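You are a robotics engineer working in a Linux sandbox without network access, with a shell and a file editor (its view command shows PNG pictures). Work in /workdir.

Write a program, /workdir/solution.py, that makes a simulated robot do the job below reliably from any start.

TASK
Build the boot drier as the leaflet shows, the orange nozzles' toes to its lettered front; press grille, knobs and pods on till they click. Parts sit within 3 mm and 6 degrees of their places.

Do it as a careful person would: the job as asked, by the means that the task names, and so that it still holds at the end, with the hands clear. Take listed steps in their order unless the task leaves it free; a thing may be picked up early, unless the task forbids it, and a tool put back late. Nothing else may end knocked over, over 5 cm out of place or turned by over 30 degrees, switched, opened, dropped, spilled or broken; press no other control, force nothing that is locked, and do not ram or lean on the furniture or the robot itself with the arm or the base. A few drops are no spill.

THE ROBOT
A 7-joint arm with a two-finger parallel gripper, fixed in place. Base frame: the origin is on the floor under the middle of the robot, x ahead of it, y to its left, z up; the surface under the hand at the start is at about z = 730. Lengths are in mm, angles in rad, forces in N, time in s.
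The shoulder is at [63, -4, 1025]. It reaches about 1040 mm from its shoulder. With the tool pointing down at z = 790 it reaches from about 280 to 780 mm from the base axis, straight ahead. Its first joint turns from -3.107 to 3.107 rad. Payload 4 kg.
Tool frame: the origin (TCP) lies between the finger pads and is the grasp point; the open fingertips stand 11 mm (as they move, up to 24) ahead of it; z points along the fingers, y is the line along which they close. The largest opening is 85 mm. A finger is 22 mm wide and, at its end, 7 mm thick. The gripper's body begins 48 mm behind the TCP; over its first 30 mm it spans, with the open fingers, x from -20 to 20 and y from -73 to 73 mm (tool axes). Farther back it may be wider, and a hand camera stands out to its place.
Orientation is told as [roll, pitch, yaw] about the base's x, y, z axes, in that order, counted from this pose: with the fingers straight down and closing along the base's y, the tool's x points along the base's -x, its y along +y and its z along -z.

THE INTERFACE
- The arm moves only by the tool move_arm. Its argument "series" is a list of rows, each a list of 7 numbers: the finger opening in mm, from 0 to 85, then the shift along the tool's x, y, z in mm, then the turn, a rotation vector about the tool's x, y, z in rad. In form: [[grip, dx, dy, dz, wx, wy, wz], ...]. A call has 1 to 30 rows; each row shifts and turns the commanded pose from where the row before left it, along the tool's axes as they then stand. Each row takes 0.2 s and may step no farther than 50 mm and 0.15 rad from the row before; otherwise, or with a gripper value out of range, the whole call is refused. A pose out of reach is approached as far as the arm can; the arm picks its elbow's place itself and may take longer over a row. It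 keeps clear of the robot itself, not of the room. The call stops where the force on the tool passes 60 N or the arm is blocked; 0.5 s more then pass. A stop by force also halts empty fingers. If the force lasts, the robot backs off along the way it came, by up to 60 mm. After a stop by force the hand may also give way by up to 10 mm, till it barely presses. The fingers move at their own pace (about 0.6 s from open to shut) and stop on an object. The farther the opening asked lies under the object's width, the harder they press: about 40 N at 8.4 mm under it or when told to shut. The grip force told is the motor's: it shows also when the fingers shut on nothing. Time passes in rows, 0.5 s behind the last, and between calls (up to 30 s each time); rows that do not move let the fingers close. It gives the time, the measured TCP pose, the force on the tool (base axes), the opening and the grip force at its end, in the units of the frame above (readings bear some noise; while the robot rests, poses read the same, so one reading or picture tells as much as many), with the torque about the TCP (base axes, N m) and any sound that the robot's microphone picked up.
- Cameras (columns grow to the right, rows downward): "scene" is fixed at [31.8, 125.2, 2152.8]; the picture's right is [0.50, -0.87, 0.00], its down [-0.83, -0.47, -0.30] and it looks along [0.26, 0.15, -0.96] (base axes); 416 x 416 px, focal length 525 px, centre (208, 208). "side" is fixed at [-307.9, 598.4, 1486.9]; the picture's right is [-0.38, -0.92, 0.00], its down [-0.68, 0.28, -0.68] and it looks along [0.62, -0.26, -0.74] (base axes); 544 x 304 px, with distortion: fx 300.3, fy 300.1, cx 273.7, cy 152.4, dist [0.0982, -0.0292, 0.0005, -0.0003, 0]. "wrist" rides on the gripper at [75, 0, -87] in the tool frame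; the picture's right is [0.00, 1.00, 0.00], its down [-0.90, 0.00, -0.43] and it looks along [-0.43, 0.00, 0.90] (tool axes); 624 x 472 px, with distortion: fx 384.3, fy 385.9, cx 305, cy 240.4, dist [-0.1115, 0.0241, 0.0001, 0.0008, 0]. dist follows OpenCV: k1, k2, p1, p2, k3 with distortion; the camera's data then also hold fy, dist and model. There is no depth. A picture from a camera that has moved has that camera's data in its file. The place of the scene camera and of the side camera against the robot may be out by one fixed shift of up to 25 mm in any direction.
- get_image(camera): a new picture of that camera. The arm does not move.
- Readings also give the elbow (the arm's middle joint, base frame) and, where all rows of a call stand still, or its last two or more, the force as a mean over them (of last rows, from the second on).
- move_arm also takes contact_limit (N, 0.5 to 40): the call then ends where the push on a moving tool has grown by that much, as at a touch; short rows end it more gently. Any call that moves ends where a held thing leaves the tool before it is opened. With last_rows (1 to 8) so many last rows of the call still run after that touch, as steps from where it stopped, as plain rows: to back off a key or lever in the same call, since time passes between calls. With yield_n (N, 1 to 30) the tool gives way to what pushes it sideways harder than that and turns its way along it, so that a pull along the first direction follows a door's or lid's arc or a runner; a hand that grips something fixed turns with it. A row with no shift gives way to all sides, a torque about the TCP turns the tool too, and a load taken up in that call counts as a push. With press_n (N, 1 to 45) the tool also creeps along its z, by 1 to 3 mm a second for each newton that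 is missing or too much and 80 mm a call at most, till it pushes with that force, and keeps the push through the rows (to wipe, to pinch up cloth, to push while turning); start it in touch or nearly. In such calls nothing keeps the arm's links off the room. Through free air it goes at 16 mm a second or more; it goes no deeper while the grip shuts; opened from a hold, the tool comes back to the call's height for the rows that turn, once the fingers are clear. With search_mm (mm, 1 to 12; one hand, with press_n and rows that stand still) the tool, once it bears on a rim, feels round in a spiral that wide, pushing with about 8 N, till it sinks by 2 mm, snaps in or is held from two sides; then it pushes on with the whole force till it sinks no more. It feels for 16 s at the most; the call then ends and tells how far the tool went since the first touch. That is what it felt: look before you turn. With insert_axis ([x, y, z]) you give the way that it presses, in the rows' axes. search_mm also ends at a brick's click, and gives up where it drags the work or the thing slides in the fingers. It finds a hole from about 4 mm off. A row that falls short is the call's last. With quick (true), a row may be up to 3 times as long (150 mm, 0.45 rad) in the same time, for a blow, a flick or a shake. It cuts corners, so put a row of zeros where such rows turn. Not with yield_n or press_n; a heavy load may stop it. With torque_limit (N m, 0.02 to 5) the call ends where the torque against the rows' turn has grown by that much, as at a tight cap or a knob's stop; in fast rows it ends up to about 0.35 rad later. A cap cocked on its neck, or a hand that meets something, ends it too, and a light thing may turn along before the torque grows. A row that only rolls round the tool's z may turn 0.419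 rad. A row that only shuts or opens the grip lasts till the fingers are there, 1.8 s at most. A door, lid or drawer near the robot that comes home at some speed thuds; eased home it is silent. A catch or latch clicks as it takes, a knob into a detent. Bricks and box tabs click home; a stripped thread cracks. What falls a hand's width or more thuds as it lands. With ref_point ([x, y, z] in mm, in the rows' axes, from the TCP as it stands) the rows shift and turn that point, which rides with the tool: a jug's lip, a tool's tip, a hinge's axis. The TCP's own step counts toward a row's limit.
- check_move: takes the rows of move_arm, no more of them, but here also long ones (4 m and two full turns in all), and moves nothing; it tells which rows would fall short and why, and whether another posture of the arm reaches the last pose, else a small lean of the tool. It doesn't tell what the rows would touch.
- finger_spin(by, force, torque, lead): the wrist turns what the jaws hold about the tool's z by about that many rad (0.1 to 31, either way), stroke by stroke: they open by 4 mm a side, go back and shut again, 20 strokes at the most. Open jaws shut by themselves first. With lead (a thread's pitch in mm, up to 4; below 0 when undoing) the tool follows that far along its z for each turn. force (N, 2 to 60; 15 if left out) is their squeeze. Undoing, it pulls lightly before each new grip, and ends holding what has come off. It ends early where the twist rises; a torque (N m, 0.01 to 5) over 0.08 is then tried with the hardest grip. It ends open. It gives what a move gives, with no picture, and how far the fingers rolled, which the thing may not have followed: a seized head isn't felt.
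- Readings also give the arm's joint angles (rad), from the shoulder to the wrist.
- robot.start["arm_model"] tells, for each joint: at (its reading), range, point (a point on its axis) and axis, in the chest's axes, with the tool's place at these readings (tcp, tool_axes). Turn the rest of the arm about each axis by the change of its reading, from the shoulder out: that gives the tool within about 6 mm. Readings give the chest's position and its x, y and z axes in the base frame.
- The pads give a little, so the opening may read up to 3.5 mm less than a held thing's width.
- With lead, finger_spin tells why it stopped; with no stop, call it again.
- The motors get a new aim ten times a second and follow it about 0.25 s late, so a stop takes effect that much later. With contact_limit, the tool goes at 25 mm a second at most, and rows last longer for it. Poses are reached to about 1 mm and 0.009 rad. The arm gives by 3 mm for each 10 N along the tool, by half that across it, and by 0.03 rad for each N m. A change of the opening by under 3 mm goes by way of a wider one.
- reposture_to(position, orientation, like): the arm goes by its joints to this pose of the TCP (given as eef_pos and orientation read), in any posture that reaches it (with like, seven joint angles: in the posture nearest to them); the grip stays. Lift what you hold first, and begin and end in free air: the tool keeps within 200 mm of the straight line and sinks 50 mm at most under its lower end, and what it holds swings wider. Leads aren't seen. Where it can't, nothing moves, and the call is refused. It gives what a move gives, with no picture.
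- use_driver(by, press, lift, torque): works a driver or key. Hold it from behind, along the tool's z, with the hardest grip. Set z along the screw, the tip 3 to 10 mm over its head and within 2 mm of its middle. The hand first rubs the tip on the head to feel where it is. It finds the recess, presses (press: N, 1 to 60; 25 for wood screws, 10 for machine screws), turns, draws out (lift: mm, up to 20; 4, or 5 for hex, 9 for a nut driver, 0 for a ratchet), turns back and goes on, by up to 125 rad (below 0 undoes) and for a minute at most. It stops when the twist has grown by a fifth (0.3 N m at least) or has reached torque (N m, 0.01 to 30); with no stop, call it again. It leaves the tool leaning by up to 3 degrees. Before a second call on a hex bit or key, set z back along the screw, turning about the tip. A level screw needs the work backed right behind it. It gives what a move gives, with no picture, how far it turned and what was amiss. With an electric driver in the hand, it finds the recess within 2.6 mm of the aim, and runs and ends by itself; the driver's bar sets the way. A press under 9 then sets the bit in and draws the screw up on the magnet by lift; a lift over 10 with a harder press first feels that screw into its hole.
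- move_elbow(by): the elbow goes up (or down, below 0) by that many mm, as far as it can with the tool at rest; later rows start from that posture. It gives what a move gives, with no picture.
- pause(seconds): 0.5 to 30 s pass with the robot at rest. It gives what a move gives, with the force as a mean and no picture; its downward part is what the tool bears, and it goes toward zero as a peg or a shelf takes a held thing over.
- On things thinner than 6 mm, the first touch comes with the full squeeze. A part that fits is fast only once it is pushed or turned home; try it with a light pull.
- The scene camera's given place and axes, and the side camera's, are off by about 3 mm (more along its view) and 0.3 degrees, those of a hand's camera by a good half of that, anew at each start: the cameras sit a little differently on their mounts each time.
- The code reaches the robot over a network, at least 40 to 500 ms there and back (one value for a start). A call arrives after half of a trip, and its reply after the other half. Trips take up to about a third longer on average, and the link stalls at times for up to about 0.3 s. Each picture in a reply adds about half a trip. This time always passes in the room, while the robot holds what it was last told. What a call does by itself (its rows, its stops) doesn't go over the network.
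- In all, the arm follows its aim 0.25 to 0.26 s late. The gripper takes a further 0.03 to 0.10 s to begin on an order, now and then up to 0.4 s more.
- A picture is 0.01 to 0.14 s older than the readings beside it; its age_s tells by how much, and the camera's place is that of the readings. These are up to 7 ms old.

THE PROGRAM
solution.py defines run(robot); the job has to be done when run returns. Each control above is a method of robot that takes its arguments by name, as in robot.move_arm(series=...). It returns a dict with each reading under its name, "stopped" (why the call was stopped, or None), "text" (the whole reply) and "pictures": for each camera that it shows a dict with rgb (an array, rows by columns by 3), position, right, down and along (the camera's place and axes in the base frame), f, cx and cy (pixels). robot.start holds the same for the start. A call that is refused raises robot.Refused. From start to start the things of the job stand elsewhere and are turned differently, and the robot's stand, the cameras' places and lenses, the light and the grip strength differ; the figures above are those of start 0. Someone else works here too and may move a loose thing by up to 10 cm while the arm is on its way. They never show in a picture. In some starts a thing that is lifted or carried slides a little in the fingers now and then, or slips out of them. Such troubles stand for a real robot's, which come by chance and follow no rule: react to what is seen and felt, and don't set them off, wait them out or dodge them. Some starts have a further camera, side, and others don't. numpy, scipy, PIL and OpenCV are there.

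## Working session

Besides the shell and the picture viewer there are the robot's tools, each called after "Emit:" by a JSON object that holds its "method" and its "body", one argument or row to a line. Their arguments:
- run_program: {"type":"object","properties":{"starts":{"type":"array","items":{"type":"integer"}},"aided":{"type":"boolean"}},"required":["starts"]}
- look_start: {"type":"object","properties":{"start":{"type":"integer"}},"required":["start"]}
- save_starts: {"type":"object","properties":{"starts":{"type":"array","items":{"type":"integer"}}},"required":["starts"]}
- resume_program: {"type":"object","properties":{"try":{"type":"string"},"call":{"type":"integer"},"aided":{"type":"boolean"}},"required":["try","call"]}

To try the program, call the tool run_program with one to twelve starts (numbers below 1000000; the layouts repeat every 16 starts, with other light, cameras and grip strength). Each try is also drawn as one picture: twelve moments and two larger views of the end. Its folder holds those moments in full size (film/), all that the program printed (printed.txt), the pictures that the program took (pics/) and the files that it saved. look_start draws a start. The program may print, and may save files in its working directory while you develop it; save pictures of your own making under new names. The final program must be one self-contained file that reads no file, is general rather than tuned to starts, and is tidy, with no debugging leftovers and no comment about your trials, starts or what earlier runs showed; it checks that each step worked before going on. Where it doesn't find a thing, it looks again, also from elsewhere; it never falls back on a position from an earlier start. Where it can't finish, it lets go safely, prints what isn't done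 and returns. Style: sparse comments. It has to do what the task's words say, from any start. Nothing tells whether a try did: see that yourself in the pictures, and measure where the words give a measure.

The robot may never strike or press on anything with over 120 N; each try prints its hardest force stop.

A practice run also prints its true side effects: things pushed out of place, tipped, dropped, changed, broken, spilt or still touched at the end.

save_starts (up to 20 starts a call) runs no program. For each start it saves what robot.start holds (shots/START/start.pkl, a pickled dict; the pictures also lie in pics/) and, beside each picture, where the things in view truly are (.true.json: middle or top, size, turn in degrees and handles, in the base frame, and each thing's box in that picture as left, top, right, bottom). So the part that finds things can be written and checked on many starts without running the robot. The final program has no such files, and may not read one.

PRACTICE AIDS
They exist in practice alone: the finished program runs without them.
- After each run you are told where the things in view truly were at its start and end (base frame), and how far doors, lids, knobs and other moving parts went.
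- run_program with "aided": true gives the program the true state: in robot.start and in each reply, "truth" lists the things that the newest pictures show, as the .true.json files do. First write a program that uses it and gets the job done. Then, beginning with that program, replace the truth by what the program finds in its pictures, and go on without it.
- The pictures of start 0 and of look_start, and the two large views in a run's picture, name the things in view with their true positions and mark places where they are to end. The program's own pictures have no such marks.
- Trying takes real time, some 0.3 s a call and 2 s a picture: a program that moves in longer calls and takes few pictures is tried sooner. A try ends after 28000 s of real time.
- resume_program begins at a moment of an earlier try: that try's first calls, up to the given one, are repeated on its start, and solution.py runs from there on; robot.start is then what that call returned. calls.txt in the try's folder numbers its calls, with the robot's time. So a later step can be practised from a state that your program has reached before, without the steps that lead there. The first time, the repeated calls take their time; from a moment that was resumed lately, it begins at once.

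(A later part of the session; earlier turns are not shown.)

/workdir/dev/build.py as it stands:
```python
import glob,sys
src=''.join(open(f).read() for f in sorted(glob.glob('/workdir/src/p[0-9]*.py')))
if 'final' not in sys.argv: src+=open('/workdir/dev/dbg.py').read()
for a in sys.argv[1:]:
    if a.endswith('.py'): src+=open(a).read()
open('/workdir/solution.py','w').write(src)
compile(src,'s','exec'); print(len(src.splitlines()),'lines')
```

```bash
cd /workdir; cp -r src src_031; python dev/build.py final; awk 'length>120' solution.py | wc -l; python -m pyflakes solution.py 2>&1 | head; sed -n 1,540p solution.py
```

```text
1902 lines
0
python3.13: No module named pyflakes
"""Builds the boot drier: surveys the table with the wrist camera, then picks, fits and checks each part."""
import collections
import contextlib
import copy
import functools
import itertools

import cv2
import numpy as np
from scipy import ndimage
from scipy.spatial.transform import Rotation

X, Y, Z = np.eye(3)
TAU = 2 * np.pi


def turn(vector):
    return Rotation.from_rotvec(vector).as_matrix()


def rotvec(R):
    return Rotation.from_matrix(R).as_rotvec()


def norm(v):
    return np.linalg.norm(v, axis=-1)


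def cross(a, b):
    return a[..., [1, 2, 0]] * b[..., [2, 0, 1]] - a[..., [2, 0, 1]] * b[..., [1, 2, 0]]


def angle(a, b):
    return np.arctan2(norm(cross(a, b)), (a * b).sum(-1))


def wrap(a):
    return (a + np.pi) % TAU - np.pi


def joined(records):
    return [np.concatenate(column) for column in zip(*records)]


def grid(*axes):
    return np.stack(np.meshgrid(*axes, indexing='ij'), -1).reshape(-1, len(axes)).astype(float)


# ---------------------------------------------------------------- shapes

CIRCLE = np.array([[np.cos(a), np.sin(a), 0] for a in np.arange(48) * TAU / 48])


def ring(r, z, at=(0, 0)):
    return CIRCLE * r + [at[0], at[1], z]


def lathe(*profile, at=(0, 0)):
    return np.vstack([ring(r, z, at) for r, z in profile])


def cylinder(r, z0, z1, at=(0, 0)):
    """A solid is (middle, half sizes, radius): a box whose upright edges are rounded."""
    return np.array([at[0], at[1], (z0 + z1) / 2]), np.array([0, 0, (z1 - z0) / 2]), r


def box(x0, x1, y0, y1, z0, z1, r=0.0):
    low, high = np.array([x0, y0, z0], float), np.array([x1, y1, z1], float)
    return (low + high) / 2, (high - low) / 2 - [r, r, 0], r


class Shape:
    """Convex pieces give the silhouette, marks are (curve, side it shows to[, rim it shows through])."""

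    def __init__(self, pieces, solids, marks=(), colour='stud'):
        self.pieces, self.solids, self.marks, self.colour = pieces, solids, list(marks), colour
        self.imprint = None


class Kind(Shape):
    """A part with its foot at the origin.

    grips: (height on the axis, width, reach of the fingertips past that point), the best first.
    rings: (height, dark radii, light radii) of the pattern that tells one end from the other.
    droop: how far its axis dips when it lies.
    """

    def __init__(self, name, colour, pieces, solids, marks, grips, clicks=False, round_=True, rings=None, droop=0.0):
        super().__init__(pieces, solids, marks, colour)
        self.name, self.grips, self.clicks, self.round, self.rings = name, grips, clicks, round_, rings
        self.lying = np.pi / 2 + droop
        self.height = max(p[:, 2].max() for p in pieces)
        self.radius, self.corners = solids[0][2], np.vstack(pieces)[::4]


def pipe(name, colour, height, sites, droop):
    neck = height - 20
    return Kind(name, colour,
                [lathe((19.5, 0), (19.5, 25)), lathe((17.3, 25), (17.3, neck)),
                 lathe((15.4, neck), (15.4, height - 1.5), (14, height))],
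                [cylinder(19.5, 0, 25), cylinder(17.3, 25, neck), cylinder(15.4, neck, height)],
                [(ring(12, height), 1), (ring(16, 0), -1)],
                [(site, 34.6, 12) for site in sites] + [(11, 39, 8), (height - 8, 30.8, 6)], droop=droop)


def knob(name, colour):
    return Kind(name, colour, [lathe((13.8, 0), (13.8, 17), (12.8, 18))], [cylinder(14, 0, 18)],
                [(ring(13, 18), 1), (ring(14, 0), -1)], [(12, 28, 7), (6, 28, 7)], clicks=True,
                rings=(0, [0.5, 1.5], [5.5, 7]))


def boot_head():
    sections = zip([-35.4, -33.1, -26.5, -15, 2.3, 21.5, 39, 50.3, 56.9, 59.4],
                   [6.5, 11.9, 16, 19, 20.3, 19.9, 18, 14.8, 10.9, 7],
                   [4.5, 10.3, 13.6, 14.6, 13.8, 12.3, 9.6, 7.1, 5, 3.3])
    return np.vstack([np.c_[np.full(48, x), CIRCLE[:, 0] * w, 51.9 + 0.1 * x + CIRCLE[:, 1] * h]
                      for x, w, h in sections])


BLUE_KNOB, RED_KNOB = knob('blue knob', 'blue'), knob('red knob', 'red')
FILTER = Kind('filter', 'yellow', [lathe((17.4, 0), (18.2, 1), (18.2, 17), (17.4, 18))], [cylinder(18.2, 0, 18)],
              [(ring(17.7, 17.7), 1), (ring(17.7, 0.3), -1)], [(15, 36, 4), (9, 36, 4)])
POD = Kind('pod', 'purple', [lathe((10, 0), (11, 1), (11, 31), (10, 32))], [cylinder(11, 0, 32)],
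           [(ring(10.4, 31.3), 1), (ring(10.4, 0.7), -1)], [(22, 22, 5), (10, 22, 5)], clicks=True,
           rings=(32, [2.4, 5.9], [4.2, 8.2]))
GRILLE = Kind('grille', 'pale', [lathe((26, 0), (26, 21), (25, 22))], [cylinder(26, 0, 22)],
              [(ring(25.8, 21), 1), (ring(26, 0), -1)], [(13, 52, 7), (7, 52, 7)], clicks=True,
              rings=(22, [5, 10, 15, 20], [7.5, 12.5, 17.5, 22.5]))
RISER = pipe('riser', 'black', 95, (60, 40), 0.05)
EXTENSION = pipe('extension', 'grey', 75, (42,), 0.1)
CUP = Kind('cup', 'sky', [lathe((29, 0), (29, 16))], [cylinder(29, 0, 16)],
           [(ring(29, 16), 1), (ring(26.1, 16), 1), (ring(18, 3), 1, ring(26.1, 16)), (ring(29, 0), -1),
            (ring(18, 0), -1)], [(12, 58, 6), (4, 58, 6)])
CONE = Kind('cone', 'pale', [lathe((19.5, 0), (19.5, 25)), lathe((18.4, 25), (10, 76), (7.3, 79), (3, 82))],
            [cylinder(19.5, 0, 25), cylinder(18.4, 25, 45), cylinder(15, 45, 65), cylinder(12, 65, 82)],
            [], [(20, 39, 6), (10, 39, 6)], droop=0.175)
BOOT = Kind('boot', 'orange', [lathe((19.5, 0), (19.5, 25)), lathe((17.1, 25), (17.1, 48)), boot_head()],
            [cylinder(19.5, 0, 25), cylinder(17.1, 25, 45), box(-32, 26, -14, 14, 38, 47, 13),
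             box(-35, 34, -20, 20, 47, 66, 19), box(10, 60, -17, 17, 48, 66, 16)],
            [], [(52, 40, 12), (14, 39, 8), (9, 39, 4)], round_=False)

# The base's frame: origin on its top in the middle of the filter ring, the lettered front toward -y.
FRONT, REAR = [(-135, -45), (135, -45)], [(-70, 48), (70, 48)]
SOCKETS, HEAT, TIME = [(-145, 55), (145, 55)], (-48, -58), (48, -58)
BASE_HEIGHT, TRAY_HEIGHT, TABLE_Z = 55, 12, 730
# Studs as (radius, height, radius of the top, bore, place).
STUDS = ([(15.2, 19, 13.3, 12, at) for at in FRONT + REAR] + [(15.6, 10.8, 14.4, 11.3, at) for at in SOCKETS]
         + [(22, 8.4, 21, 19, (0, 0))])
BASE = Shape([lathe((r, -0.6), (r, h + 1.5 * (top - r)), (top, h), at=at) for r, h, top, _, at in STUDS],
             [box(-180, 180, -90, 90, -BASE_HEIGHT, 0), cylinder(3, 0, 12, HEAT), cylinder(3, 0, 12, TIME)]
             + [cylinder(r, 0, h + 0.8, at) for r, h, _, _, at in STUDS],
             [(ring(bore, h, at), 1) for _, h, _, bore, at in STUDS])


class Body:
    """A shape at a pose."""

    def __init__(self, shape, p, R=np.eye(3)):
        self.shape, self.p, self.R = shape, np.array(p, float), np.array(R, float)
        self.score, self.examined = 0.0, False

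    def world(self, points):
        return np.asarray(points) @ self.R.T + self.p

    def local(self, points):
        return (points - self.p) @ self.R

    def carried(self, p, R):
        """This body, given in a frame, with that frame at a pose."""
        return Body(self.shape, p + R @ self.p, R @ self.R)

    def seen_from(self, p, R):
        return Body(self.shape, (self.p - p) @ R, R.T @ self.R)

    def holder(self, hold):
        """The pose of the frame in which this body has the pose of hold."""
        R = self.R @ hold.R.T
        return self.p - R @ hold.p, R

    @property
    def middle(self):
        return self.world(Z * self.shape.height / 2)

    @property
    def lean(self):
        return angle(self.R[:, 2], Z)

    def distance(self, points):
        (x, y, z), best = self.local(points).T.copy(), np.inf
        for middle, half, r in self.shape.solids:
            dx, dy, dz = (np.abs(value - centre) - size for value, centre, size in zip((x, y, z), middle, half))
            side = np.sqrt(np.maximum(dx, 0) ** 2 + np.maximum(dy, 0) ** 2) + np.minimum(np.maximum(dx, dy), 0) - r
            outside = np.sqrt(np.maximum(side, 0) ** 2 + np.maximum(dz, 0) ** 2)
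            best = np.minimum(best, outside + np.minimum(np.maximum(side, dz), 0))
        return best.T


def distance(bodies, points):
    best = np.full(points.shape[:-1], 1e3)
    for body in bodies:
        best = np.minimum(best, body.distance(points))
    return best


# ---------------------------------------------------------------- the hand

DOWN = np.diag([-1.0, 1.0, -1.0])
CAMERA, SIGHT = np.array([75, 0, -86.6]), turn(Y * -0.4455) @ Z
CAMERA_AXES = np.array([Y, cross(SIGHT, Y), SIGHT])
# The light strips on the sides of the fully open fingers.
STRIPS = Shape([grid([11], [side * 44, side * 49], [-26.7, 6.9]) for side in (-1, 1)], [], colour='steel')


def tip_ahead(opening):
    return 24.6 - 57.15 + np.sqrt(57.15 ** 2 - (opening / 2 - 5) ** 2)


def finger_sections(opening):
    """The convex pieces of one finger as (half width along x, outline in the tool's y and z)."""
    y, z = opening / 2, tip_ahead(opening)
    return [(11, np.array([(y, z), (y + 7, z), (y + 13, z - 18), (y + 15, z - 38), (y, z - 38)])),
            (14, np.array([(y + 4, z - 34), (y + 16, z - 34), (y + 31, z - 48), (y + 31, z - 58), (y + 4, z - 50)])),
            (20, np.array([(y + 31, z - 46), (y + 19, z - 46), (8, -72), (8, -90), (66, -90)]))]


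def finger_pieces(opening):
    return [np.array([(sx * half, sy * y, z) for y, z in section for sx in (-1, 1)])
            for half, section in finger_sections(opening) for sy in (-1, 1)]


@functools.lru_cache(maxsize=None)
def hand_points(opening, width):
    """Points on the hand and wrist at an opening; the tips stand as far ahead as they will on that width."""
    points = [grid(np.linspace(-20, 20, 5), np.linspace(-20, 20, 5), [-48]),
              grid([52, 76, 100], np.linspace(-44, 44, 5), [-76, -122])]
    rings = [(38, -75), (56, -83), (56, -112)] + [(48, z) for z in range(-150, -380, -45)]
    points += [ring(r, z)[::3] for r, z in rings]
    for (half, section), step in zip(finger_sections(opening), (7, 12, 18)):
        rim = np.vstack([np.linspace(a, b, int(norm(b - a) / step) + 1, endpoint=False)
                         for a, b in zip(section, np.roll(section, -1, 0))])
        rim[:, 1] += tip_ahead(width) - tip_ahead(opening)
        for x, side in grid(np.linspace(-half, half, 5 if step == 7 else 3), [-1, 1]):
            points.append(np.c_[np.full(len(rim), x), rim * [side, 1]])
    return np.vstack(points)


# ---------------------------------------------------------------- pictures

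# Hues as (log R/G, log B/G) against the tray's felt; neutral things differ by their log brightness against it.
HUES = dict(felt=[(0, 0)], neutral=[(0.21, 0.12)], wood=[(0.42, -0.19), (0.32, -0.08), (0.47, -0.28)],
            purple=[(0.41, 0.45)], yellow=[(0.3, -0.62), (0.26, -0.42)], orange=[(0.66, -0.3), (0.9, -0.5)],
            sky=[(-0.08, 0.3), (-0.25, 0.36)], red=[(0.8, 0.05), (1.2, 0.05)], blue=[(-0.25, 0.62), (-0.5, 0.75)])
SHADES = dict(stud=(-9, -0.62), black=(-9, -0.4), grey=(-0.85, 0.55), pale=(-0.5, 9), white=(-0.1, 9),
              steel=(-0.5, 9))


def hue_lead(name):
    """A table over all hues of how much nearer each lies to this hue than to any other."""
    hues = grid(np.arange(200), np.arange(200)).reshape(200, 200, 1, 2) / 50 - 2
    gaps = {key: norm(hues - HUES[key]).min(2) for key in HUES}
    own = gaps.pop(name)
    return (np.min(list(gaps.values()), 0) - own).astype(np.float32)


LEADS = {name: hue_lead(name) for name in HUES}


def felt_mask(rgb):
    red, green, blue = cv2.split(np.log(cv2.GaussianBlur(np.asarray(rgb, np.float32), (0, 0), 1) + 8))
    return (np.abs(green - (red + blue) / 2 - 0.21) < 0.1) & (green > np.maximum(red + 0.04, blue)) & (green > 3.75)


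class Eye:
    """What is learned about a camera: its mounting error (mm, mrad) and how the felt looks to it."""

    def __init__(self):
        self.error, self.felt = np.zeros(6), None


class View:
    def __init__(self, picture, eye, opening=None):
        self.rgb = np.asarray(picture['rgb'], np.uint8)
        self.given = np.array(picture['position'], float)
        u, _, vt = np.linalg.svd(np.array([picture['right'], picture['down'], picture['along']], float))
        self.given_axes = u @ vt
        self.focal = np.array([picture['f'], picture.get('fy', picture['f'])], float)
        self.centre = np.array([picture['cx'], picture['cy']], float)
        self.lens = np.array(picture.get('dist', np.zeros(5)), float)
        self.smooth = cv2.GaussianBlur(self.rgb.astype(np.float32), (0, 0), 0.7)
        self.eye, self.cache, self.used = eye, {}, None
        self.open = np.zeros(self.rgb.shape[:2], np.uint8)
        self.open[4:-4, 4:-4] = 1
        if opening is not None:
            R = self.given_axes.T @ CAMERA_AXES
            p = self.given - R @ CAMERA
            self.hand = p, R
            for piece in finger_pieces(opening):
                corners = np.clip(self.project(piece @ R.T + p), -3000, 3000).astype(np.int32)
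                cv2.fillConvexPoly(self.open, cv2.convexHull(corners), 0)
            self.open = cv2.erode(self.open, np.ones((7, 7), np.uint8))

    def pose(self):
        error = self.eye.error
        if self.used is not error:
            self.used = error
            self.posed = self.given + error[:3] @ self.given_axes, turn(-error[3:] / 1000) @ self.given_axes
        return self.posed

    def project(self, points):
        position, axes = self.pose()
        q = (points - position) @ axes.T
        depth = np.maximum(q[..., 2], 5)
        x, y = q[..., 0] / depth, q[..., 1] / depth
        r2 = np.minimum(x * x + y * y, 2)
        k1, k2, p1, p2, k3 = self.lens
        gain = 1 + r2 * (k1 + r2 * (k2 + r2 * k3)) + 2 * p1 * y + 2 * p2 * x
        return np.stack([x * gain + p2 * r2, y * gain + p1 * r2], -1) * self.focal + self.centre

    def rays(self, uv):
        K = np.array([[self.focal[0], 0, self.centre[0]], [0, self.focal[1], self.centre[1]], [0, 0, 1]])
        xy = cv2.undistortPoints(np.array(uv, float).reshape(-1, 1, 2), K, self.lens).reshape(-1, 2)
        return np.c_[xy, np.ones(len(xy))] @ self.pose()[1]

    def on_plane(self, uv, z):
        position, rays = self.pose()[0], self.rays(uv)
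        return position + rays * ((z - position[2]) / np.minimum(rays[:, 2], -1e-3))[:, None]

    @staticmethod
    def sample(image, uv):
        flat = np.asarray(uv, np.float32).reshape(-1, 2)
        rows = np.resize(flat, (len(flat) // 512 + 1, 512, 2))
        values = cv2.remap(image, rows, None, cv2.INTER_LINEAR)
        return values.reshape(-1, *image.shape[2:])[:len(flat)].reshape(uv.shape[:-1] + image.shape[2:])

    def shows(self, uv):
        return self.sample(self.open, uv) > 0

    def tones(self):
        if 'tones' not in self.cache:
            log = np.log(self.smooth + 8) - self.eye.felt.astype(np.float32)
            self.cache['tones'] = np.dstack([log[..., 0] - log[..., 1], log[..., 2] - log[..., 1], log.mean(2)])
        return self.cache['tones']

    def colour(self, name):
        """How well each pixel fits a named colour, from 0 to 1."""
        if name not in self.cache:
            a, b, light = cv2.split(self.tones())
            lead = cv2.remap(LEADS['neutral' if name in SHADES else name], (b + 2) * 50, (a + 2) * 50,
                             cv2.INTER_LINEAR, borderMode=cv2.BORDER_REPLICATE)
            if name in SHADES:
                low, high = SHADES[name]
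                lead = np.minimum(lead + np.clip(-0.3 * light - 0.1, 0, 0.15),
                                  0.4 * np.minimum(light - low, high - light))
            self.cache[name] = np.clip(lead / 0.12 + 0.5, 0, 1)
        return self.cache[name]

    def edges(self, uv, normals, reach, colour, bounds):
        """Offset along each normal to the likeliest edge, and its strength; bounds have the colour inside."""
        steps = np.arange(-reach - 2, reach + 2.01, 0.25)
        lines = uv[:, None] + steps[:, None] * normals[:, None]
        across = normals[:, None, ::-1] * [1, -1]
        profile = sum(self.sample(self.smooth, lines + k * across) for k in (-1, 0, 1)) / 3
        slope, steps = norm(profile[:, 12:-4] - profile[:, 4:-12]), steps[8:-8]
        own = self.sample(self.colour(colour), lines)
        bounding = np.where(bounds[:, None], 0.25 + np.maximum(own[:, :-16] - own[:, 16:], 0), 1)
        peaks = slope >= ndimage.maximum_filter1d(slope, 5, axis=1)
        level = profile[:, 8:-8].mean(2) + 30
        best = (peaks * bounding * slope / (0.6 * level + slope) * np.exp(-0.6 * (steps / reach) ** 2)).argmax(1)
        each = np.arange(len(best))
        weight = np.maximum(slope - 0.7 * slope[each, best, None], 0) * (np.abs(steps - steps[best, None]) < 1.1)
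        return (weight * steps).sum(1) / (weight.sum(1) + 1e-9), slope[each, best] / level[each, best]


def trace(points, uv, step):
    """Evenly spaced samples on a closed convex curve in the picture: places in space, pixels, outward normals."""
    edge = np.roll(uv, -1, 0) - uv
    length = norm(edge) + 1e-9
    run = np.r_[0, np.cumsum(length)]
    at = np.linspace(0, run[-1], int(np.clip(run[-1] / step, 12, 400)), endpoint=False)
    i = np.searchsorted(run, at, 'right') - 1
    t = ((at - run[i]) / length[i])[:, None]
    normals = edge[i, ::-1] * [1, -1] / length[i, None]
    pixels = uv[i] + edge[i] * t
    normals *= np.sign(((pixels - uv.mean(0)) * normals).sum())
    return points[i] * (1 - t) + points[(i + 1) % len(uv)] * t, pixels, normals


def outline(view, body, hiding=(), step=3.0, marks=True):
    """Visible edge points of a body, their normals in the picture, which bound it, and the share that shows."""
    camera, hulls, found = view.pose()[0], [], []
    for piece in body.shape.pieces:
        points = body.world(piece)
        uv = view.project(points)
        order = cv2.convexHull(uv.astype(np.float32), returnPoints=False)[:, 0]
        hulls.append(trace(points[order], uv[order], step))

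    def outside(uv, hull):
        return (uv @ hull[2].T - (hull[1] * hull[2]).sum(1)).max(1)

    for hull in hulls:
        points, uv, normals = hull
        keep = np.all([outside(uv, other) > 0.3 for other in hulls if other is not hull] + [uv[:, 0] < np.inf], 0)
        found.append((points[keep], normals[keep], keep[keep]))
    for curve, side, *window in body.shape.marks if marks else ():
        points = body.world(curve)
        if angle(camera - body.world(curve.mean(0)), side * body.R[:, 2]) < 1.25:
            points, uv, normals = trace(points, view.project(points), step)
            keep = np.min([outside(uv, hull) for hull in hulls], 0) < -1.5
            for rim in map(body.world, window):
                keep &= outside(uv, trace(rim, view.project(rim), step)) < -2
            found.append((points[keep], normals[keep], ~keep[keep]))
    points, normals, bounds = joined(found)
    keep = view.shows(view.project(points))
    if len(hiding) and keep.any():
        rays = camera - points
        sight = points[:, None] + rays[:, None] / norm(rays)[:, None, None] * np.geomspace(3, 170, 22)[:, None]
        keep &= distance(hiding, sight).min(1) > -0.5
    return points[keep], normals[keep], bounds[keep], keep.mean()


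def edge_terms(view, body, hiding, reach):
    """Edge points, their offsets in pixels from the edges seen, the offsets' gradients in space, and weights."""
    if body.shape.imprint:
        points, normals, bounds = body.shape.imprint
        points = body.world(points)
    else:
        points, normals, bounds, _ = outline(view, body, hiding)
    if len(points) == 0:
        return points, np.zeros(0), points, np.zeros(0)
    uv = view.project(points)
    offset, strength = view.edges(uv, normals, reach, body.shape.colour, bounds)
    slope = np.stack([((view.project(points + 0.01 * e) - uv) * normals).sum(1) / 0.01 for e in (X, Y, Z)], 1)
    return points, offset, slope, np.clip(strength / 0.15, 0, 1) ** 2


def imprinted(body, view):
    """The body with the edges that a view shows on it in place of those of its model."""
    log, inside = np.log(view.smooth + 20), np.zeros_like(view.open)
    for piece in body.shape.pieces:
        cv2.fillConvexPoly(inside, cv2.convexHull(view.project(body.world(piece)).astype(np.int32)), 1)
    dx, dy = (cv2.Sobel(log, -1, *order) for order in ((1, 0), (0, 1)))
    found = cv2.Canny((dx * 100).astype(np.int16), (dy * 100).astype(np.int16), 30, 45, L2gradient=True)
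    rows, columns = np.nonzero(found & view.open & cv2.dilate(inside, np.ones((7, 7), np.uint8)))
    rows, columns = rows[::len(rows) // 500 + 1], columns[::len(rows) // 500 + 1]
    at = rows, columns, np.hypot(dx, dy)[rows, columns].argmax(1)
    uv, normals = np.c_[columns, rows].astype(float), np.c_[dx[at], dy[at]] / np.hypot(dx[at], dy[at])[:, None]
    bounds = np.zeros(len(uv), bool)
    uv += normals * view.edges(uv, normals, 1, body.shape.colour, bounds)[0][:, None]
    lines = view.pose()[0] + view.rays(uv)[:, None] * np.arange(60, 220, 0.5)[:, None]
    first = np.maximum(body.distance(lines), 0).argmin(1)
    shape = copy.copy(body.shape)
    shape.imprint = body.local(lines[np.arange(len(uv)), first]), normals, bounds
    return Body(shape, body.p, body.R)


def share_met(offset, slope, weight):
    slack = np.maximum(0.9, 0.7 * norm(slope))
    return (np.sqrt(weight) * np.exp(-(offset / slack) ** 2)).sum() / (len(offset) + 3)


def tightness(body, views, hiding=()):
    """The share of a body's edges that lie right on edges in the pictures."""
    return share_met(*joined(edge_terms(view, body, hiding, 3) for view in views)[1:])


def solve(J, offset, weight, reach, spread, drift):
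    """One robust least-squares step under a Gaussian prior, from which the estimate has drifted so far."""
    prior, step = np.diag(1 / np.asarray(spread, float) ** 2), np.zeros(J.shape[1])
    for scale in (0.7, 0.45, 0.3, 0.3):
        w = weight / (1 + ((offset - J @ step) / (scale * reach)) ** 2) ** 2 / 3
        step = np.linalg.solve(J.T @ (J * w[:, None]) + prior, J.T @ (w * offset) - prior @ drift)
    return step


def refine(body, views, spread, hiding=(), reaches=(6, 4, 3, 2, 2), axes=np.eye(3), pivot=None):
    """Fits a body to the pictures' edges; spread is its freedom (mm, rad) along and about the axes."""
    fitted, drift = Body(body.shape, body.p, body.R), np.zeros(6)
    pivot = np.zeros(3) if pivot is None else body.local(pivot)
    for reach in reaches:
        centre = fitted.world(pivot)
        points, offset, slope, weight = joined(edge_terms(view, fitted, hiding, reach) for view in views)
        step = solve(np.c_[slope @ axes, cross(points - centre, slope) @ axes], offset, weight, reach, spread, drift)
        drift = drift + step
        fitted.R = turn(axes @ step[3:]) @ fitted.R
        fitted.p = centre + axes @ step[:3] - fitted.R @ pivot
    return fitted


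def calibrate(base, views):
    """Fits the camera's mounting error, and with it the base, to the base's studs and the open fingers."""
    eye, near = views[0].eye, copy.copy(views[0])
    near.smooth, near.cache = np.mean([view.smooth for view in views], 0), {}
    near.open = np.ones_like(near.open)
    for reach in (14, 9, 6, 4, 3, 2, 2, 1.5):
        sightings, rows = [(near, Body(STRIPS, *near.hand))] + [(view, base) for view in views if reach < 9], []
        for view, body in sightings:
            (points, offset, slope, weight), (camera, M) = edge_terms(view, body, (), reach), view.pose()
            J = np.c_[-slope @ M.T, -cross(points - camera, slope) @ M.T / 1000,
                      slope * (body is base), cross(points - base.p, slope)[:, 2] * (body is base)]
            rows.append((J, offset, weight * (1 if body is base else 8)))
        step = solve(*joined(rows), reach, [2, 2, 4, 3, 3, 3, 9, 9, 9, 0.1], np.r_[eye.error, 0, 0, 0, 0])
        eye.error, base = eye.error + step[:6], Body(BASE, base.p + step[6:9], turn(Z * step[9]) @ base.R)
    return base


def match(body, views, hiding=(), shifts=np.zeros((1, 3)), margin=2.0):
    """For each shift of a body, how well its outline encloses its colour (0 to 1); also how much of it is seen."""
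    total, seen = np.zeros(len(shifts)), 0.0
    for view in views:
        points, normals, _, share = outline(view, body, hiding, 5.0, marks=False)
        if share < 0.3:
            continue
        own = view.colour(body.shape.colour)
        uv = view.project(points + shifts[:, None])
        inner, outer = uv - margin * normals, uv + margin * normals
        contrast = norm((view.sample(view.tones(), inner) - view.sample(view.tones(), outer)) * [1.5, 1.5, 1])
        filled = np.maximum(view.sample(own, inner), view.sample(own, inner - margin * normals))
        total += share * (filled * np.clip(contrast / 0.3, 0, 1) * view.shows(uv)).mean(1)
        seen += share
    return total / max(seen, 1e-6), seen


def plan_view(views, name, cells, z):
    """A colour as the views agree on it at height z over a grid of cells; also how many views show each cell."""
    points = np.dstack([cells, np.broadcast_to(z, cells.shape[:2])])
    total, count = np.zeros(cells.shape[:2], np.float32), np.zeros(cells.shape[:2], np.float32)
    for view in views:
        uv = view.project(points)
        shown = view.shows(uv)
        total += shown * view.sample(view.colour(name), uv)
        count += shown
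    return total / np.maximum(count, 1), count


def cells_about(centre, half, step):
    axis = np.arange(-half, half + 0.01, step)
    return grid(axis, axis).reshape(len(axis), len(axis), 2) + centre[:2]


# ---------------------------------------------------------------- finding things
```

```bash
cd /workdir; sed -n 540,930p solution.py
```

```text
# ---------------------------------------------------------------- finding things

SURE, LIKELY = 0.66, 0.42


def upright(yaw):
    return turn(Z * yaw)


def find_tray(views):
    cells = cells_about(np.array([300.0, 0]), 900, 3)
    felt, count = plan_view(views, 'felt', cells, TABLE_Z + TRAY_HEIGHT)
    mask = ndimage.binary_opening((felt > 0.5) & (count > 1))
    if mask.sum() < 3000:
        return None
    labels = ndimage.label(ndimage.binary_dilation(mask, iterations=8))[0]
    spots = cells[mask & (labels == np.bincount(labels[mask]).argmax())]
    centre, size, degrees = cv2.minAreaRect(spots.astype(np.float32))
    R = upright(np.radians(degrees + 90 * (size[1] > size[0])))
    R = R if R[:2, 1] @ centre > 0 else R @ upright(np.pi)
    a, b = max(size) / 2, min(size) / 2 + 2
    solids = [box(-a, a, -b, b, -30, 0), box(a - 1, a + 15, -b, b, -30, 15), box(-a - 15, -a + 1, -b, b, -30, 15)]
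    return Body(Shape([], solids), [*centre, TABLE_Z + TRAY_HEIGHT], R)


def vote(images, spots, cells, z, shape, yaws):
    """The body whose spots gather most, each from its own plan view, with that mean as its score."""
    best, step = None, cells[1, 0, 0] - cells[0, 0, 0]
    for yaw in yaws:
        offsets = np.round(np.array(spots) @ upright(yaw)[:2, :2].T / step).astype(int)
        votes = sum(np.roll(image, -offset, (0, 1)) for image, offset in zip(images, offsets)) / len(spots)
        if best is None or votes.max() > best.score:
            best = Body(shape, [*cells.reshape(-1, 2)[votes.argmax()], z], upright(yaw))
            best.score = votes.max()
    return best


def spot_base(views, tray, filled=()):
    """Looks for the pattern of the base's black studs and of the parts in the filled slots."""
    cells, top = cells_about(tray.p, 420, 3), tray.p[2] + BASE_HEIGHT
    marks = {at: ('stud', 9) for at in FRONT + REAR + SOCKETS}
    marks.update({slot.at: (slot.kind.colour, slot.seat + slot.kind.height / 2) for slot in filled
                  if slot.kind is not CUP})
    blobs = {}
    for colour, z in set(marks.values()):
        plan = plan_view(views, colour, cells, top + z)[0]
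        blobs[colour, z] = np.minimum(cv2.GaussianBlur(plan, (0, 0), 2.7) - cv2.GaussianBlur(plan, (0, 0), 8), 0.25)
    base = vote([blobs[mark] for mark in marks.values()], list(marks), cells, top, BASE, np.arange(0, TAU, 0.035))
    return base if base.score > 0.1 else None


def find_base(views, tray):
    base = spot_base(views, tray)
    if base is None:
        return None
    shifts, tried = grid(*[np.arange(-6, 6.1, 1.5)] * 2, np.arange(-6, 6.1, 3)), []
    for yaw in (-0.02, 0, 0.02):
        turned = Body(BASE, base.p, upright(yaw) @ base.R)
        score = match(turned, views, (), shifts, 1.5)[0]
        turned.p, turned.score = turned.p + shifts[score.argmax()], score.max()
        tried.append(turned)
    return refine(max(tried, key=lambda body: body.score), views, [5, 5, 5, 1e-5, 1e-5, 0.1], (), (4, 3, 3, 2))


def settle_base(base, views, world, hiding, reaches):
    """Fits the base in the plane by its studs and the parts that it bears, and scores it."""
    riders = [part.seen_from(world.base.p, world.base.R) for part in world.placed.values()]
    base, drift = Body(BASE, base.p, base.R), np.zeros(3)
    for reach in (*reaches, None):
        bodies = [base] + [rider.carried(base.p, base.R) for rider in riders]
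        points, offset, slope, weight = joined(
            edge_terms(view, body, [*hiding, *(other for other in bodies if other is not body)], reach or 3)
            for view in views for body in bodies)
        if reach:
            J = np.c_[slope[:, :2], cross(points - base.p, slope)[:, 2]]
            step = solve(J, offset, weight, reach, [4, 4, 0.03], drift)
            base.p, base.R, drift = base.p + [*step[:2], 0], upright(step[2]) @ base.R, drift + step
    base.score = share_met(offset, slope, weight)
    return base


def find_leaflet(views, tray):
    """Looks for the white lower edge of the leaflet, which leans away behind the tray."""
    cells, table = cells_about(tray.world([0, 280, 0]), 330, 3), tray.p[2] - TRAY_HEIGHT
    white = cv2.GaussianBlur(plan_view(views, 'white', cells, table + 2)[0], (0, 0), 0.7)
    along = np.linspace(-203, 203, 12)
    spots = [(x, 4) for x in along] + [(x, -4) for x in along] + [(x, 4) for x in (-222, -215, 215, 222)]
    shape = Shape([], [box(-214, 214, 0, 300, -90, 2)])
    leaflet = vote([white] * 12 + [-white] * 16, spots, cells, table, shape,
                   rotvec(tray.R)[2] + np.arange(-0.6, 0.6, 0.015))
    leaflet.R = leaflet.R @ turn(X * np.radians(61))
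    return leaflet if leaflet.score > 0.15 else None


def find_table(views, tray):
    """The table, closed in by a wall wherever its wood ends beside or behind the tray."""
    steps, (a, b, _) = np.arange(20, 700, 4.0), tray.shape.solids[0][1]

    def end(start, way, across):
        cells = tray.world(np.add(start, np.multiply.outer(steps, way))[:, None] + np.multiply.outer(*across))
        wood, count = plan_view(views, 'wood', cells[..., :2], tray.p[2] - TRAY_HEIGHT)
        ended = ((wood > 0.5) | (count == 0)).mean(1) < 0.15
        return steps[ended.argmax()] if ended.any() else steps[-1]

    left, right = (a + end(side * a * X, side * X, (np.linspace(-b, b, 30), Y)) for side in (-1, 1))
    rear = b + end(b * Y, Y, (np.linspace(-a, a, 60), X))
    solids = [box(-left, right, -b - 60, rear, -90, 0)]
    for gap, low in ((0, -90), (62, 235)):  # higher up, fittings may stand out from a wall
        solids += [box(-left, right, rear - gap, 3000, low, 2000), box(-3000, gap - left, -900, 900, low, 2000),
                   box(right - gap, 3000, -900, 900, low, 2000)]
    return Body(Shape([], solids), tray.p - Z * TRAY_HEIGHT, tray.R)


class World:
    def __init__(self, views, tray, base):
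        self.tray, self.base = Body(tray.shape, [*tray.p[:2], base.p[2] - BASE_HEIGHT], tray.R), base
        self.table, self.leaflet = find_table(views, self.tray), find_leaflet(views, self.tray)
        self.loose, self.placed, self.ghosts = [], {}, []

    def move_base(self, base):
        for slot, part in self.placed.items():
            self.placed[slot] = part.seen_from(self.base.p, self.base.R).carried(base.p, base.R)
        self.base = base

    def furniture(self):
        return [body for body in (self.table, self.tray, self.base, self.leaflet) if body]

    def parts(self):
        return self.loose + list(self.placed.values())

    def bodies(self, without=None):
        return [body for body in self.furniture() + self.parts() if body is not without]

    def screens(self, body):
        """The bodies that may hide this one."""
        near = [b for b in self.parts() if b is not body and norm(b.p - body.p) < 190]
        return near + [b for b in (self.base, self.tray, self.leaflet) if b and b.distance(body.p) < 120]

    def floor(self, xy):
        """Height of the surface that a thing at these places rests on."""
        points = np.concatenate([xy[..., :2], np.zeros(xy.shape[:-1] + (1,))], -1)
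        z = np.full(xy.shape[:-1], self.table.p[2])
        for body in (self.tray, self.base):
            points[..., 2] = body.p[2]
            inside = (np.abs(body.local(points)[..., :2]) < body.shape.solids[0][1][:2]).all(-1)
            z = np.where(inside, body.p[2], z)
        return z

    def on_table(self, xy):
        points = np.concatenate([xy, np.full(xy.shape[:-1] + (1,), self.table.p[2])], -1)
        middle, half, _ = self.table.shape.solids[0]
        inside = (np.abs(self.table.local(points) - middle)[..., :2] < half[:2]).all(-1)
        if self.leaflet:
            x, _, z = np.moveaxis(self.leaflet.local(points + 20 * Z), -1, 0)
            inside &= (np.abs(x) > 214) | (z > 2)
        return inside

    def stands(self, part):
        return part.lean < 0.01 and abs(part.p[2] - self.floor(part.p)) < 3

    def on_base(self, part):
        return self.floor(part.middle) == self.base.p[2] < part.middle[2]

    def doubts(self, part):
        """Whether a part was seen poorly, has fallen, or stands so near an edge that it may lean."""
        around = self.floor(part.world(ring(part.shape.radius + 3, 0)))
        return part.score < SURE or not self.stands(part) or np.ptp(around) > 0


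def resting_turns(kind, fallen):
    yaws = [upright(yaw) for yaw in np.arange(20) * TAU / 20]
    if not fallen:
        return [np.eye(3)] if kind.round else yaws
    if not kind.round:
        return [R @ turn(X * roll) for R in yaws for roll in (-1.57, 1.57, -2.85, 2.85)]
    leaning = [R @ turn(X * 0.5) for R in yaws[::2]] if kind.height < 40 else []
    return leaning + [R @ turn(X * kind.lying) for R in yaws] + [turn(X * np.pi)] * (kind.rings is None)


def flipped(part):
    return Body(part.shape, part.world(Z * part.shape.height), part.R @ turn(X * np.pi))


def ring_evidence(part, views, screens):
    """Above zero where the views show the part's ring pattern at the end that should bear it."""
    z, dark, light = part.shape.rings
    face, total = part.world(Z * z), 0.0
    for view in views:
        ray = view.pose()[0] - face
        facing = ray @ part.R[:, 2] / norm(ray) * (1 if z else -1)
        uv = [view.project(part.world(np.vstack([ring(r, z) for r in radii]))) for radii in (dark, light)]
        free = distance(screens, face + np.outer(np.geomspace(4, 170, 22), ray / norm(ray))).min() > 0
        if facing > 0.45 and norm(ray) < 290 and free and view.shows(uv[1]).all():
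            low, high = (view.sample(view.tones(), spots)[:, 2].mean() for spots in uv)
            total += (np.clip((high - low) / 0.08, 0, 1) - 0.5) * facing ** 2 * (200 / norm(ray)) ** 2
    return total


def looks_flipped(part, views, screens):
    if part.shape.rings:
        return ring_evidence(flipped(part), views, screens) > ring_evidence(part, views, screens)
    return part.shape is CUP and tightness(flipped(part), views, screens) > tightness(part, views, screens) + 0.05


def nearest_views(views, point):
    return sorted([v for v in views if v.shows(v.project(point))], key=lambda v: norm((v.given - point)[:2]))[:5]


def fit_part(part, views, world):
    """Refines a part's pose, prefers it standing on its floor where that fits as well, and scores it."""
    screens = world.screens(part)
    views = [view for view in nearest_views(views, part.middle) if outline(view, part, screens)[3] > 0.3]
    if not views:
        return Body(part.shape, part.p, part.R)
    shifts, spin = grid(*[np.arange(-6, 6.1, 1.5)] * 2, [0]), 1e-4 if part.shape.round else 0.2
    best = Body(part.shape, part.p + shifts[(match(part, views, screens, shifts)[0] - 0.004 * norm(shifts)).argmax()],
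                part.R)
    best = refine(best, views, [8, 8, 5, 0.15, 0.15, spin], screens, (5, 4, 3, 2, 2), best.R, best.middle)
    if looks_flipped(best, views, screens):
        best = flipped(best)
    tight = tightness(best, views, screens)
    if best.lean < 0.5:
        heading = np.arctan2(best.R[1, 0], best.R[0, 0])
        level = Body(part.shape, [*best.middle[:2], world.floor(best.middle)], upright(heading))
        level = refine(level, views, [8, 8, 0.2, 1e-4, 1e-4, spin], screens, (4, 3, 2))
        level_tight = tightness(level, views, screens)
        if level_tight > tight - 0.09 or (best.lean < 0.1 and abs(best.p[2] - level.p[2]) < 2):
            best, tight = level, max(tight, level_tight)
    if best.shape is FILTER and best.lean > np.pi / 2:
        best = flipped(best)
    score, seen = match(best, views, screens)
    sunk = max(0, -distance(world.furniture(), best.world(best.shape.corners)).min() - 5)
    best.score = score[0] * min(1, 0.45 + 0.75 * tight) * min(1, 0.55 + 0.25 * seen) - 0.03 * sunk
    return best


def guess_poses(kind, spot, views, world, fallen, span):
    """Rough poses of a kind of part within span of a place, standing or fallen, each with a score."""
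    span = np.clip(12 + kind.height / 3 * (fallen or not kind.round), span, 36)
    offsets = cells_about(np.zeros(2), span, span / 6).reshape(-1, 2)
    floors = world.floor(spot + offsets)
    shifts, centre = np.c_[offsets, floors - np.median(floors)], np.r_[spot, np.median(floors)]
    views, screens, guesses = nearest_views(views, centre + 15 * Z), world.screens(Body(kind, centre)), []
    for R in resting_turns(kind, fallen):
        corners = kind.corners @ R.T
        part = Body(kind, centre - [*(corners.min(0) + corners.max(0))[:2] / 2, corners[:, 2].min()], R)
        score = match(part, views, screens, shifts, margin=2.5)[0]
        part.p, part.score = part.p + shifts[score.argmax()], score.max()
        guesses.append(part)
    return guesses


def fit_best(guesses, count, views, world):
    guesses = sorted(guesses, key=lambda part: -part.score)[:count]
    return [fit_part(part, views, world) for part in guesses if part.score > max(0.2, 0.75 * guesses[0].score)]


def colour_spots(kind, views, world, centre, half):
    """Where the views agree on a kind's colour: its blobs, the best first, and these with a grid over the rest."""
    cells = cells_about(centre, half, 4)
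    colour, count = plan_view(views, kind.colour, cells, world.floor(cells) + min(kind.height / 2, 18))
    colour = colour * world.on_table(cells) * (count >= min(2, len(views)))
    blob = cv2.GaussianBlur(colour, (0, 0), kind.radius / 6) - cv2.GaussianBlur(colour, (0, 0), kind.radius / 2)
    peaks = (blob == ndimage.maximum_filter(blob, 9)) & (blob > 0.09)
    wide = ndimage.maximum_filter(cv2.GaussianBlur(colour, (0, 0), 3), 7)[::11, ::11] > 0.6
    blobs = cells[peaks][np.argsort(-blob[peaks])]
    return blobs, np.vstack([blobs[:30], cells[::11, ::11][wide]])


def overlap(a, b):
    return min(u.distance(v.world([solid[0] for solid in v.shape.solids])).min() for u, v in ((a, b), (b, a))) < 1


def find_parts(wanted, seeds, views, world, centre, half, close=False):
    """Adds to the world's loose parts what the views show of the wanted {kind: number}; seeds are tried first."""
    def belief(part):
        refuted = not close and any(ghost.shape is part.shape and overlap(ghost, part) for ghost in world.ghosts)
        return part.score + (0.02 if close else 0.08) * world.stands(part) - 0.25 * refuted

    def likeliest(least):
        found = []
        for part in sorted(tried, key=belief, reverse=True):
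            room = sum(other.shape is part.shape for other in found) < wanted[part.shape]
            if room and belief(part) > least and not any(overlap(part, other) for other in world.parts() + found):
                found.append(part)
        return found

    tried = [fit_part(seed, views, world) for seed in seeds if seed.shape in wanted]
    spots = {kind: colour_spots(kind, views, world, centre, half) for kind in wanted}
    for everywhere, fallen in itertools.product((False, True), repeat=2):
        sure = likeliest(SURE - 0.06 if everywhere else np.inf if close else SURE + 0.08)
        for kind in [kind for kind in wanted if sum(part.shape is kind for part in sure) < wanted[kind]]:
            free = [spot for spot in spots[kind][everywhere]
                    if distance(world.parts() + sure, np.r_[spot, world.floor(spot) + 10]) > 4]
            if everywhere:  # a part makes no blob on a floor of its own colour
                guesses = [part for spot in free[:120] for part in guess_poses(kind, spot, views, world, fallen, 22)]
                tried += fit_best(guesses, 8, views, world)
            else:
                for spot in free[:wanted[kind] + (3 if close else 9)]:
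                    tried += fit_best(guess_poses(kind, spot, views, world, fallen, 12), 3, views, world)
    found = likeliest(LIKELY)
    world.loose += found
    return found


def rate(part, views, screens):
    part.score = match(part, views, screens)[0][0] * min(1, 0.45 + 0.75 * tightness(part, views, screens))
    return part


def find_on_post(slot, views, world):
    """The part of a slot, wherever it sits between the mouth and the seat."""
    seat, tried = slot.body(world), []
    screens = [body for body in world.screens(seat) if body is not world.placed.get(slot)]
    lifts = np.outer(np.arange(0, slot.mouth - slot.seat + 3, 2), Z)
    for yaw in [0] if slot.kind.round else np.arange(-0.6, 0.61, 0.15):
        part = Body(slot.kind, seat.p, upright(yaw) @ seat.R)
        score = match(part, views, screens, lifts)[0]
        part.p, part.score = part.p + lifts[score.argmax()], score.max()
        tried.append(part)
    part = max(tried, key=lambda body: body.score)
    spread = [3, 3, 3, 0.06, 0.06, 1e-4 if slot.kind.round else 0.1]
    return rate(refine(part, views, spread, screens, (5, 4, 3, 2, 2), pivot=part.middle), views, screens)


def misfit(part, seat):
    """How far a part is off its seat, as a share of the 3 mm and 6 degrees allowed."""
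    turned = part.lean if part.shape.round else norm(rotvec(part.R @ seat.R.T))
    return max(norm(part.middle - seat.middle) / 3, turned / np.radians(6))


def sight_part(part, view, screens):
    """Corrects a resting part's place from one close view."""
    shifts = grid(*[np.arange(-9, 9.1, 1.5)] * 2, [0])
    score = match(part, [view], screens, shifts)[0] - 0.004 * norm(shifts)
    seen = Body(part.shape, part.p + shifts[score.argmax()], part.R)
    spin = 1e-4 if part.shape.round and part.lean < 0.1 else 0.1
    seen = refine(seen, [view], [3, 3, 0.02, 1e-4, 1e-4, spin], screens, (4, 3, 2, 2), pivot=seen.middle)
    return rate(seen, [view], screens)


def sight_placed(part, seat, view, screens):
    """Measures a part that was left on its seat."""
    seen = Body(part.shape, [*part.p[:2], seat.p[2]], upright(rotvec(part.R)[2]))
    seen = refine(seen, [view], [1, 1, 0.02, 1e-4, 1e-4, 1e-4 if part.shape.round else 0.1], screens, (5, 3, 2, 2))
    seen.score = tightness(seen, [view], screens)
    return seen


def measure_hold(grasp, view, world):
    """The pose in the tool's frame of a resting part on which the fingers have just closed."""
    p, R = view.hand
    hold = grasp.part.seen_from(p, R)
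    hold.p[1] = grasp.hold.p[1]
    level = cross(R[:, 1], Z) / norm(cross(R[:, 1], Z))
    axes = np.array([level, R[:, 1], cross(level, R[:, 1])]).T
    spin = 1e-4 if hold.shape.round else 0.03
    spread = [2, 0.5, 0.03, 1e-4, 1e-4, spin] if world.stands(grasp.part) else [2, 0.5, 0.3, 0.003, 0.02, 0.01]
    part = refine(hold.carried(p, R), [view], spread, (), (6, 4, 3, 2), axes, p)
    hold = part.seen_from(p, R)
    hold.score = tightness(part, [view])
    return hold


def track_hold(hold, before, view):
    """Follows a gripped part from one picture to the next; it can only have slid or swung between the pads."""
    (p, R), start = view.hand, hold.carried(*before.hand)
    marked = imprinted(start, before).seen_from(*before.hand).carried(p, R)
    points, normals, _ = marked.shape.imprint
    pivot, slides = p + R[:, 2] * 12, grid(np.arange(-6, 6.1, 0.5), [0], np.arange(-24, 24.1, 2))
    tried = []
    for swing in np.arange(-0.24, 0.25, 0.03):
        swung = marked.seen_from(pivot, R).carried(pivot, R @ turn(Y * swing))
        uv = view.project(swung.world(points) + (slides @ R.T)[:, None])
        step = norm(view.sample(view.smooth, uv + normals) - view.sample(view.smooth, uv - normals))
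        score = (step / (step + 15)).mean(1) - 0.002 * norm(slides) - 0.1 * abs(swing)
        swung.p, swung.score = swung.p + R @ slides[score.argmax()], score.max()
        tried.append(swung)
    roll = 0.006 if hold.shape.round else 0.06
    fits = [marked] + [refine(body, [view], [3, 0.3, 3, roll, 0.05, roll], (), (3, 2, 1.5, 1.5), R, pivot)
                       for body in [marked] + sorted(tried, key=lambda body: -body.score)[:3]]
    scores = [tightness(body, [view]) for body in fits]
    best = np.argmax(np.add(scores, [0.07, 0.02, 0, 0, 0]))
    moved = Body(hold.shape, fits[best].p, fits[best].R).seen_from(p, R)
    moved.score = scores[best]
    return moved

# ---------------------------------------------------------------- moving

UPPER_ARM, FOREARM, WRIST = 420.8, 314.3, 310.0
```

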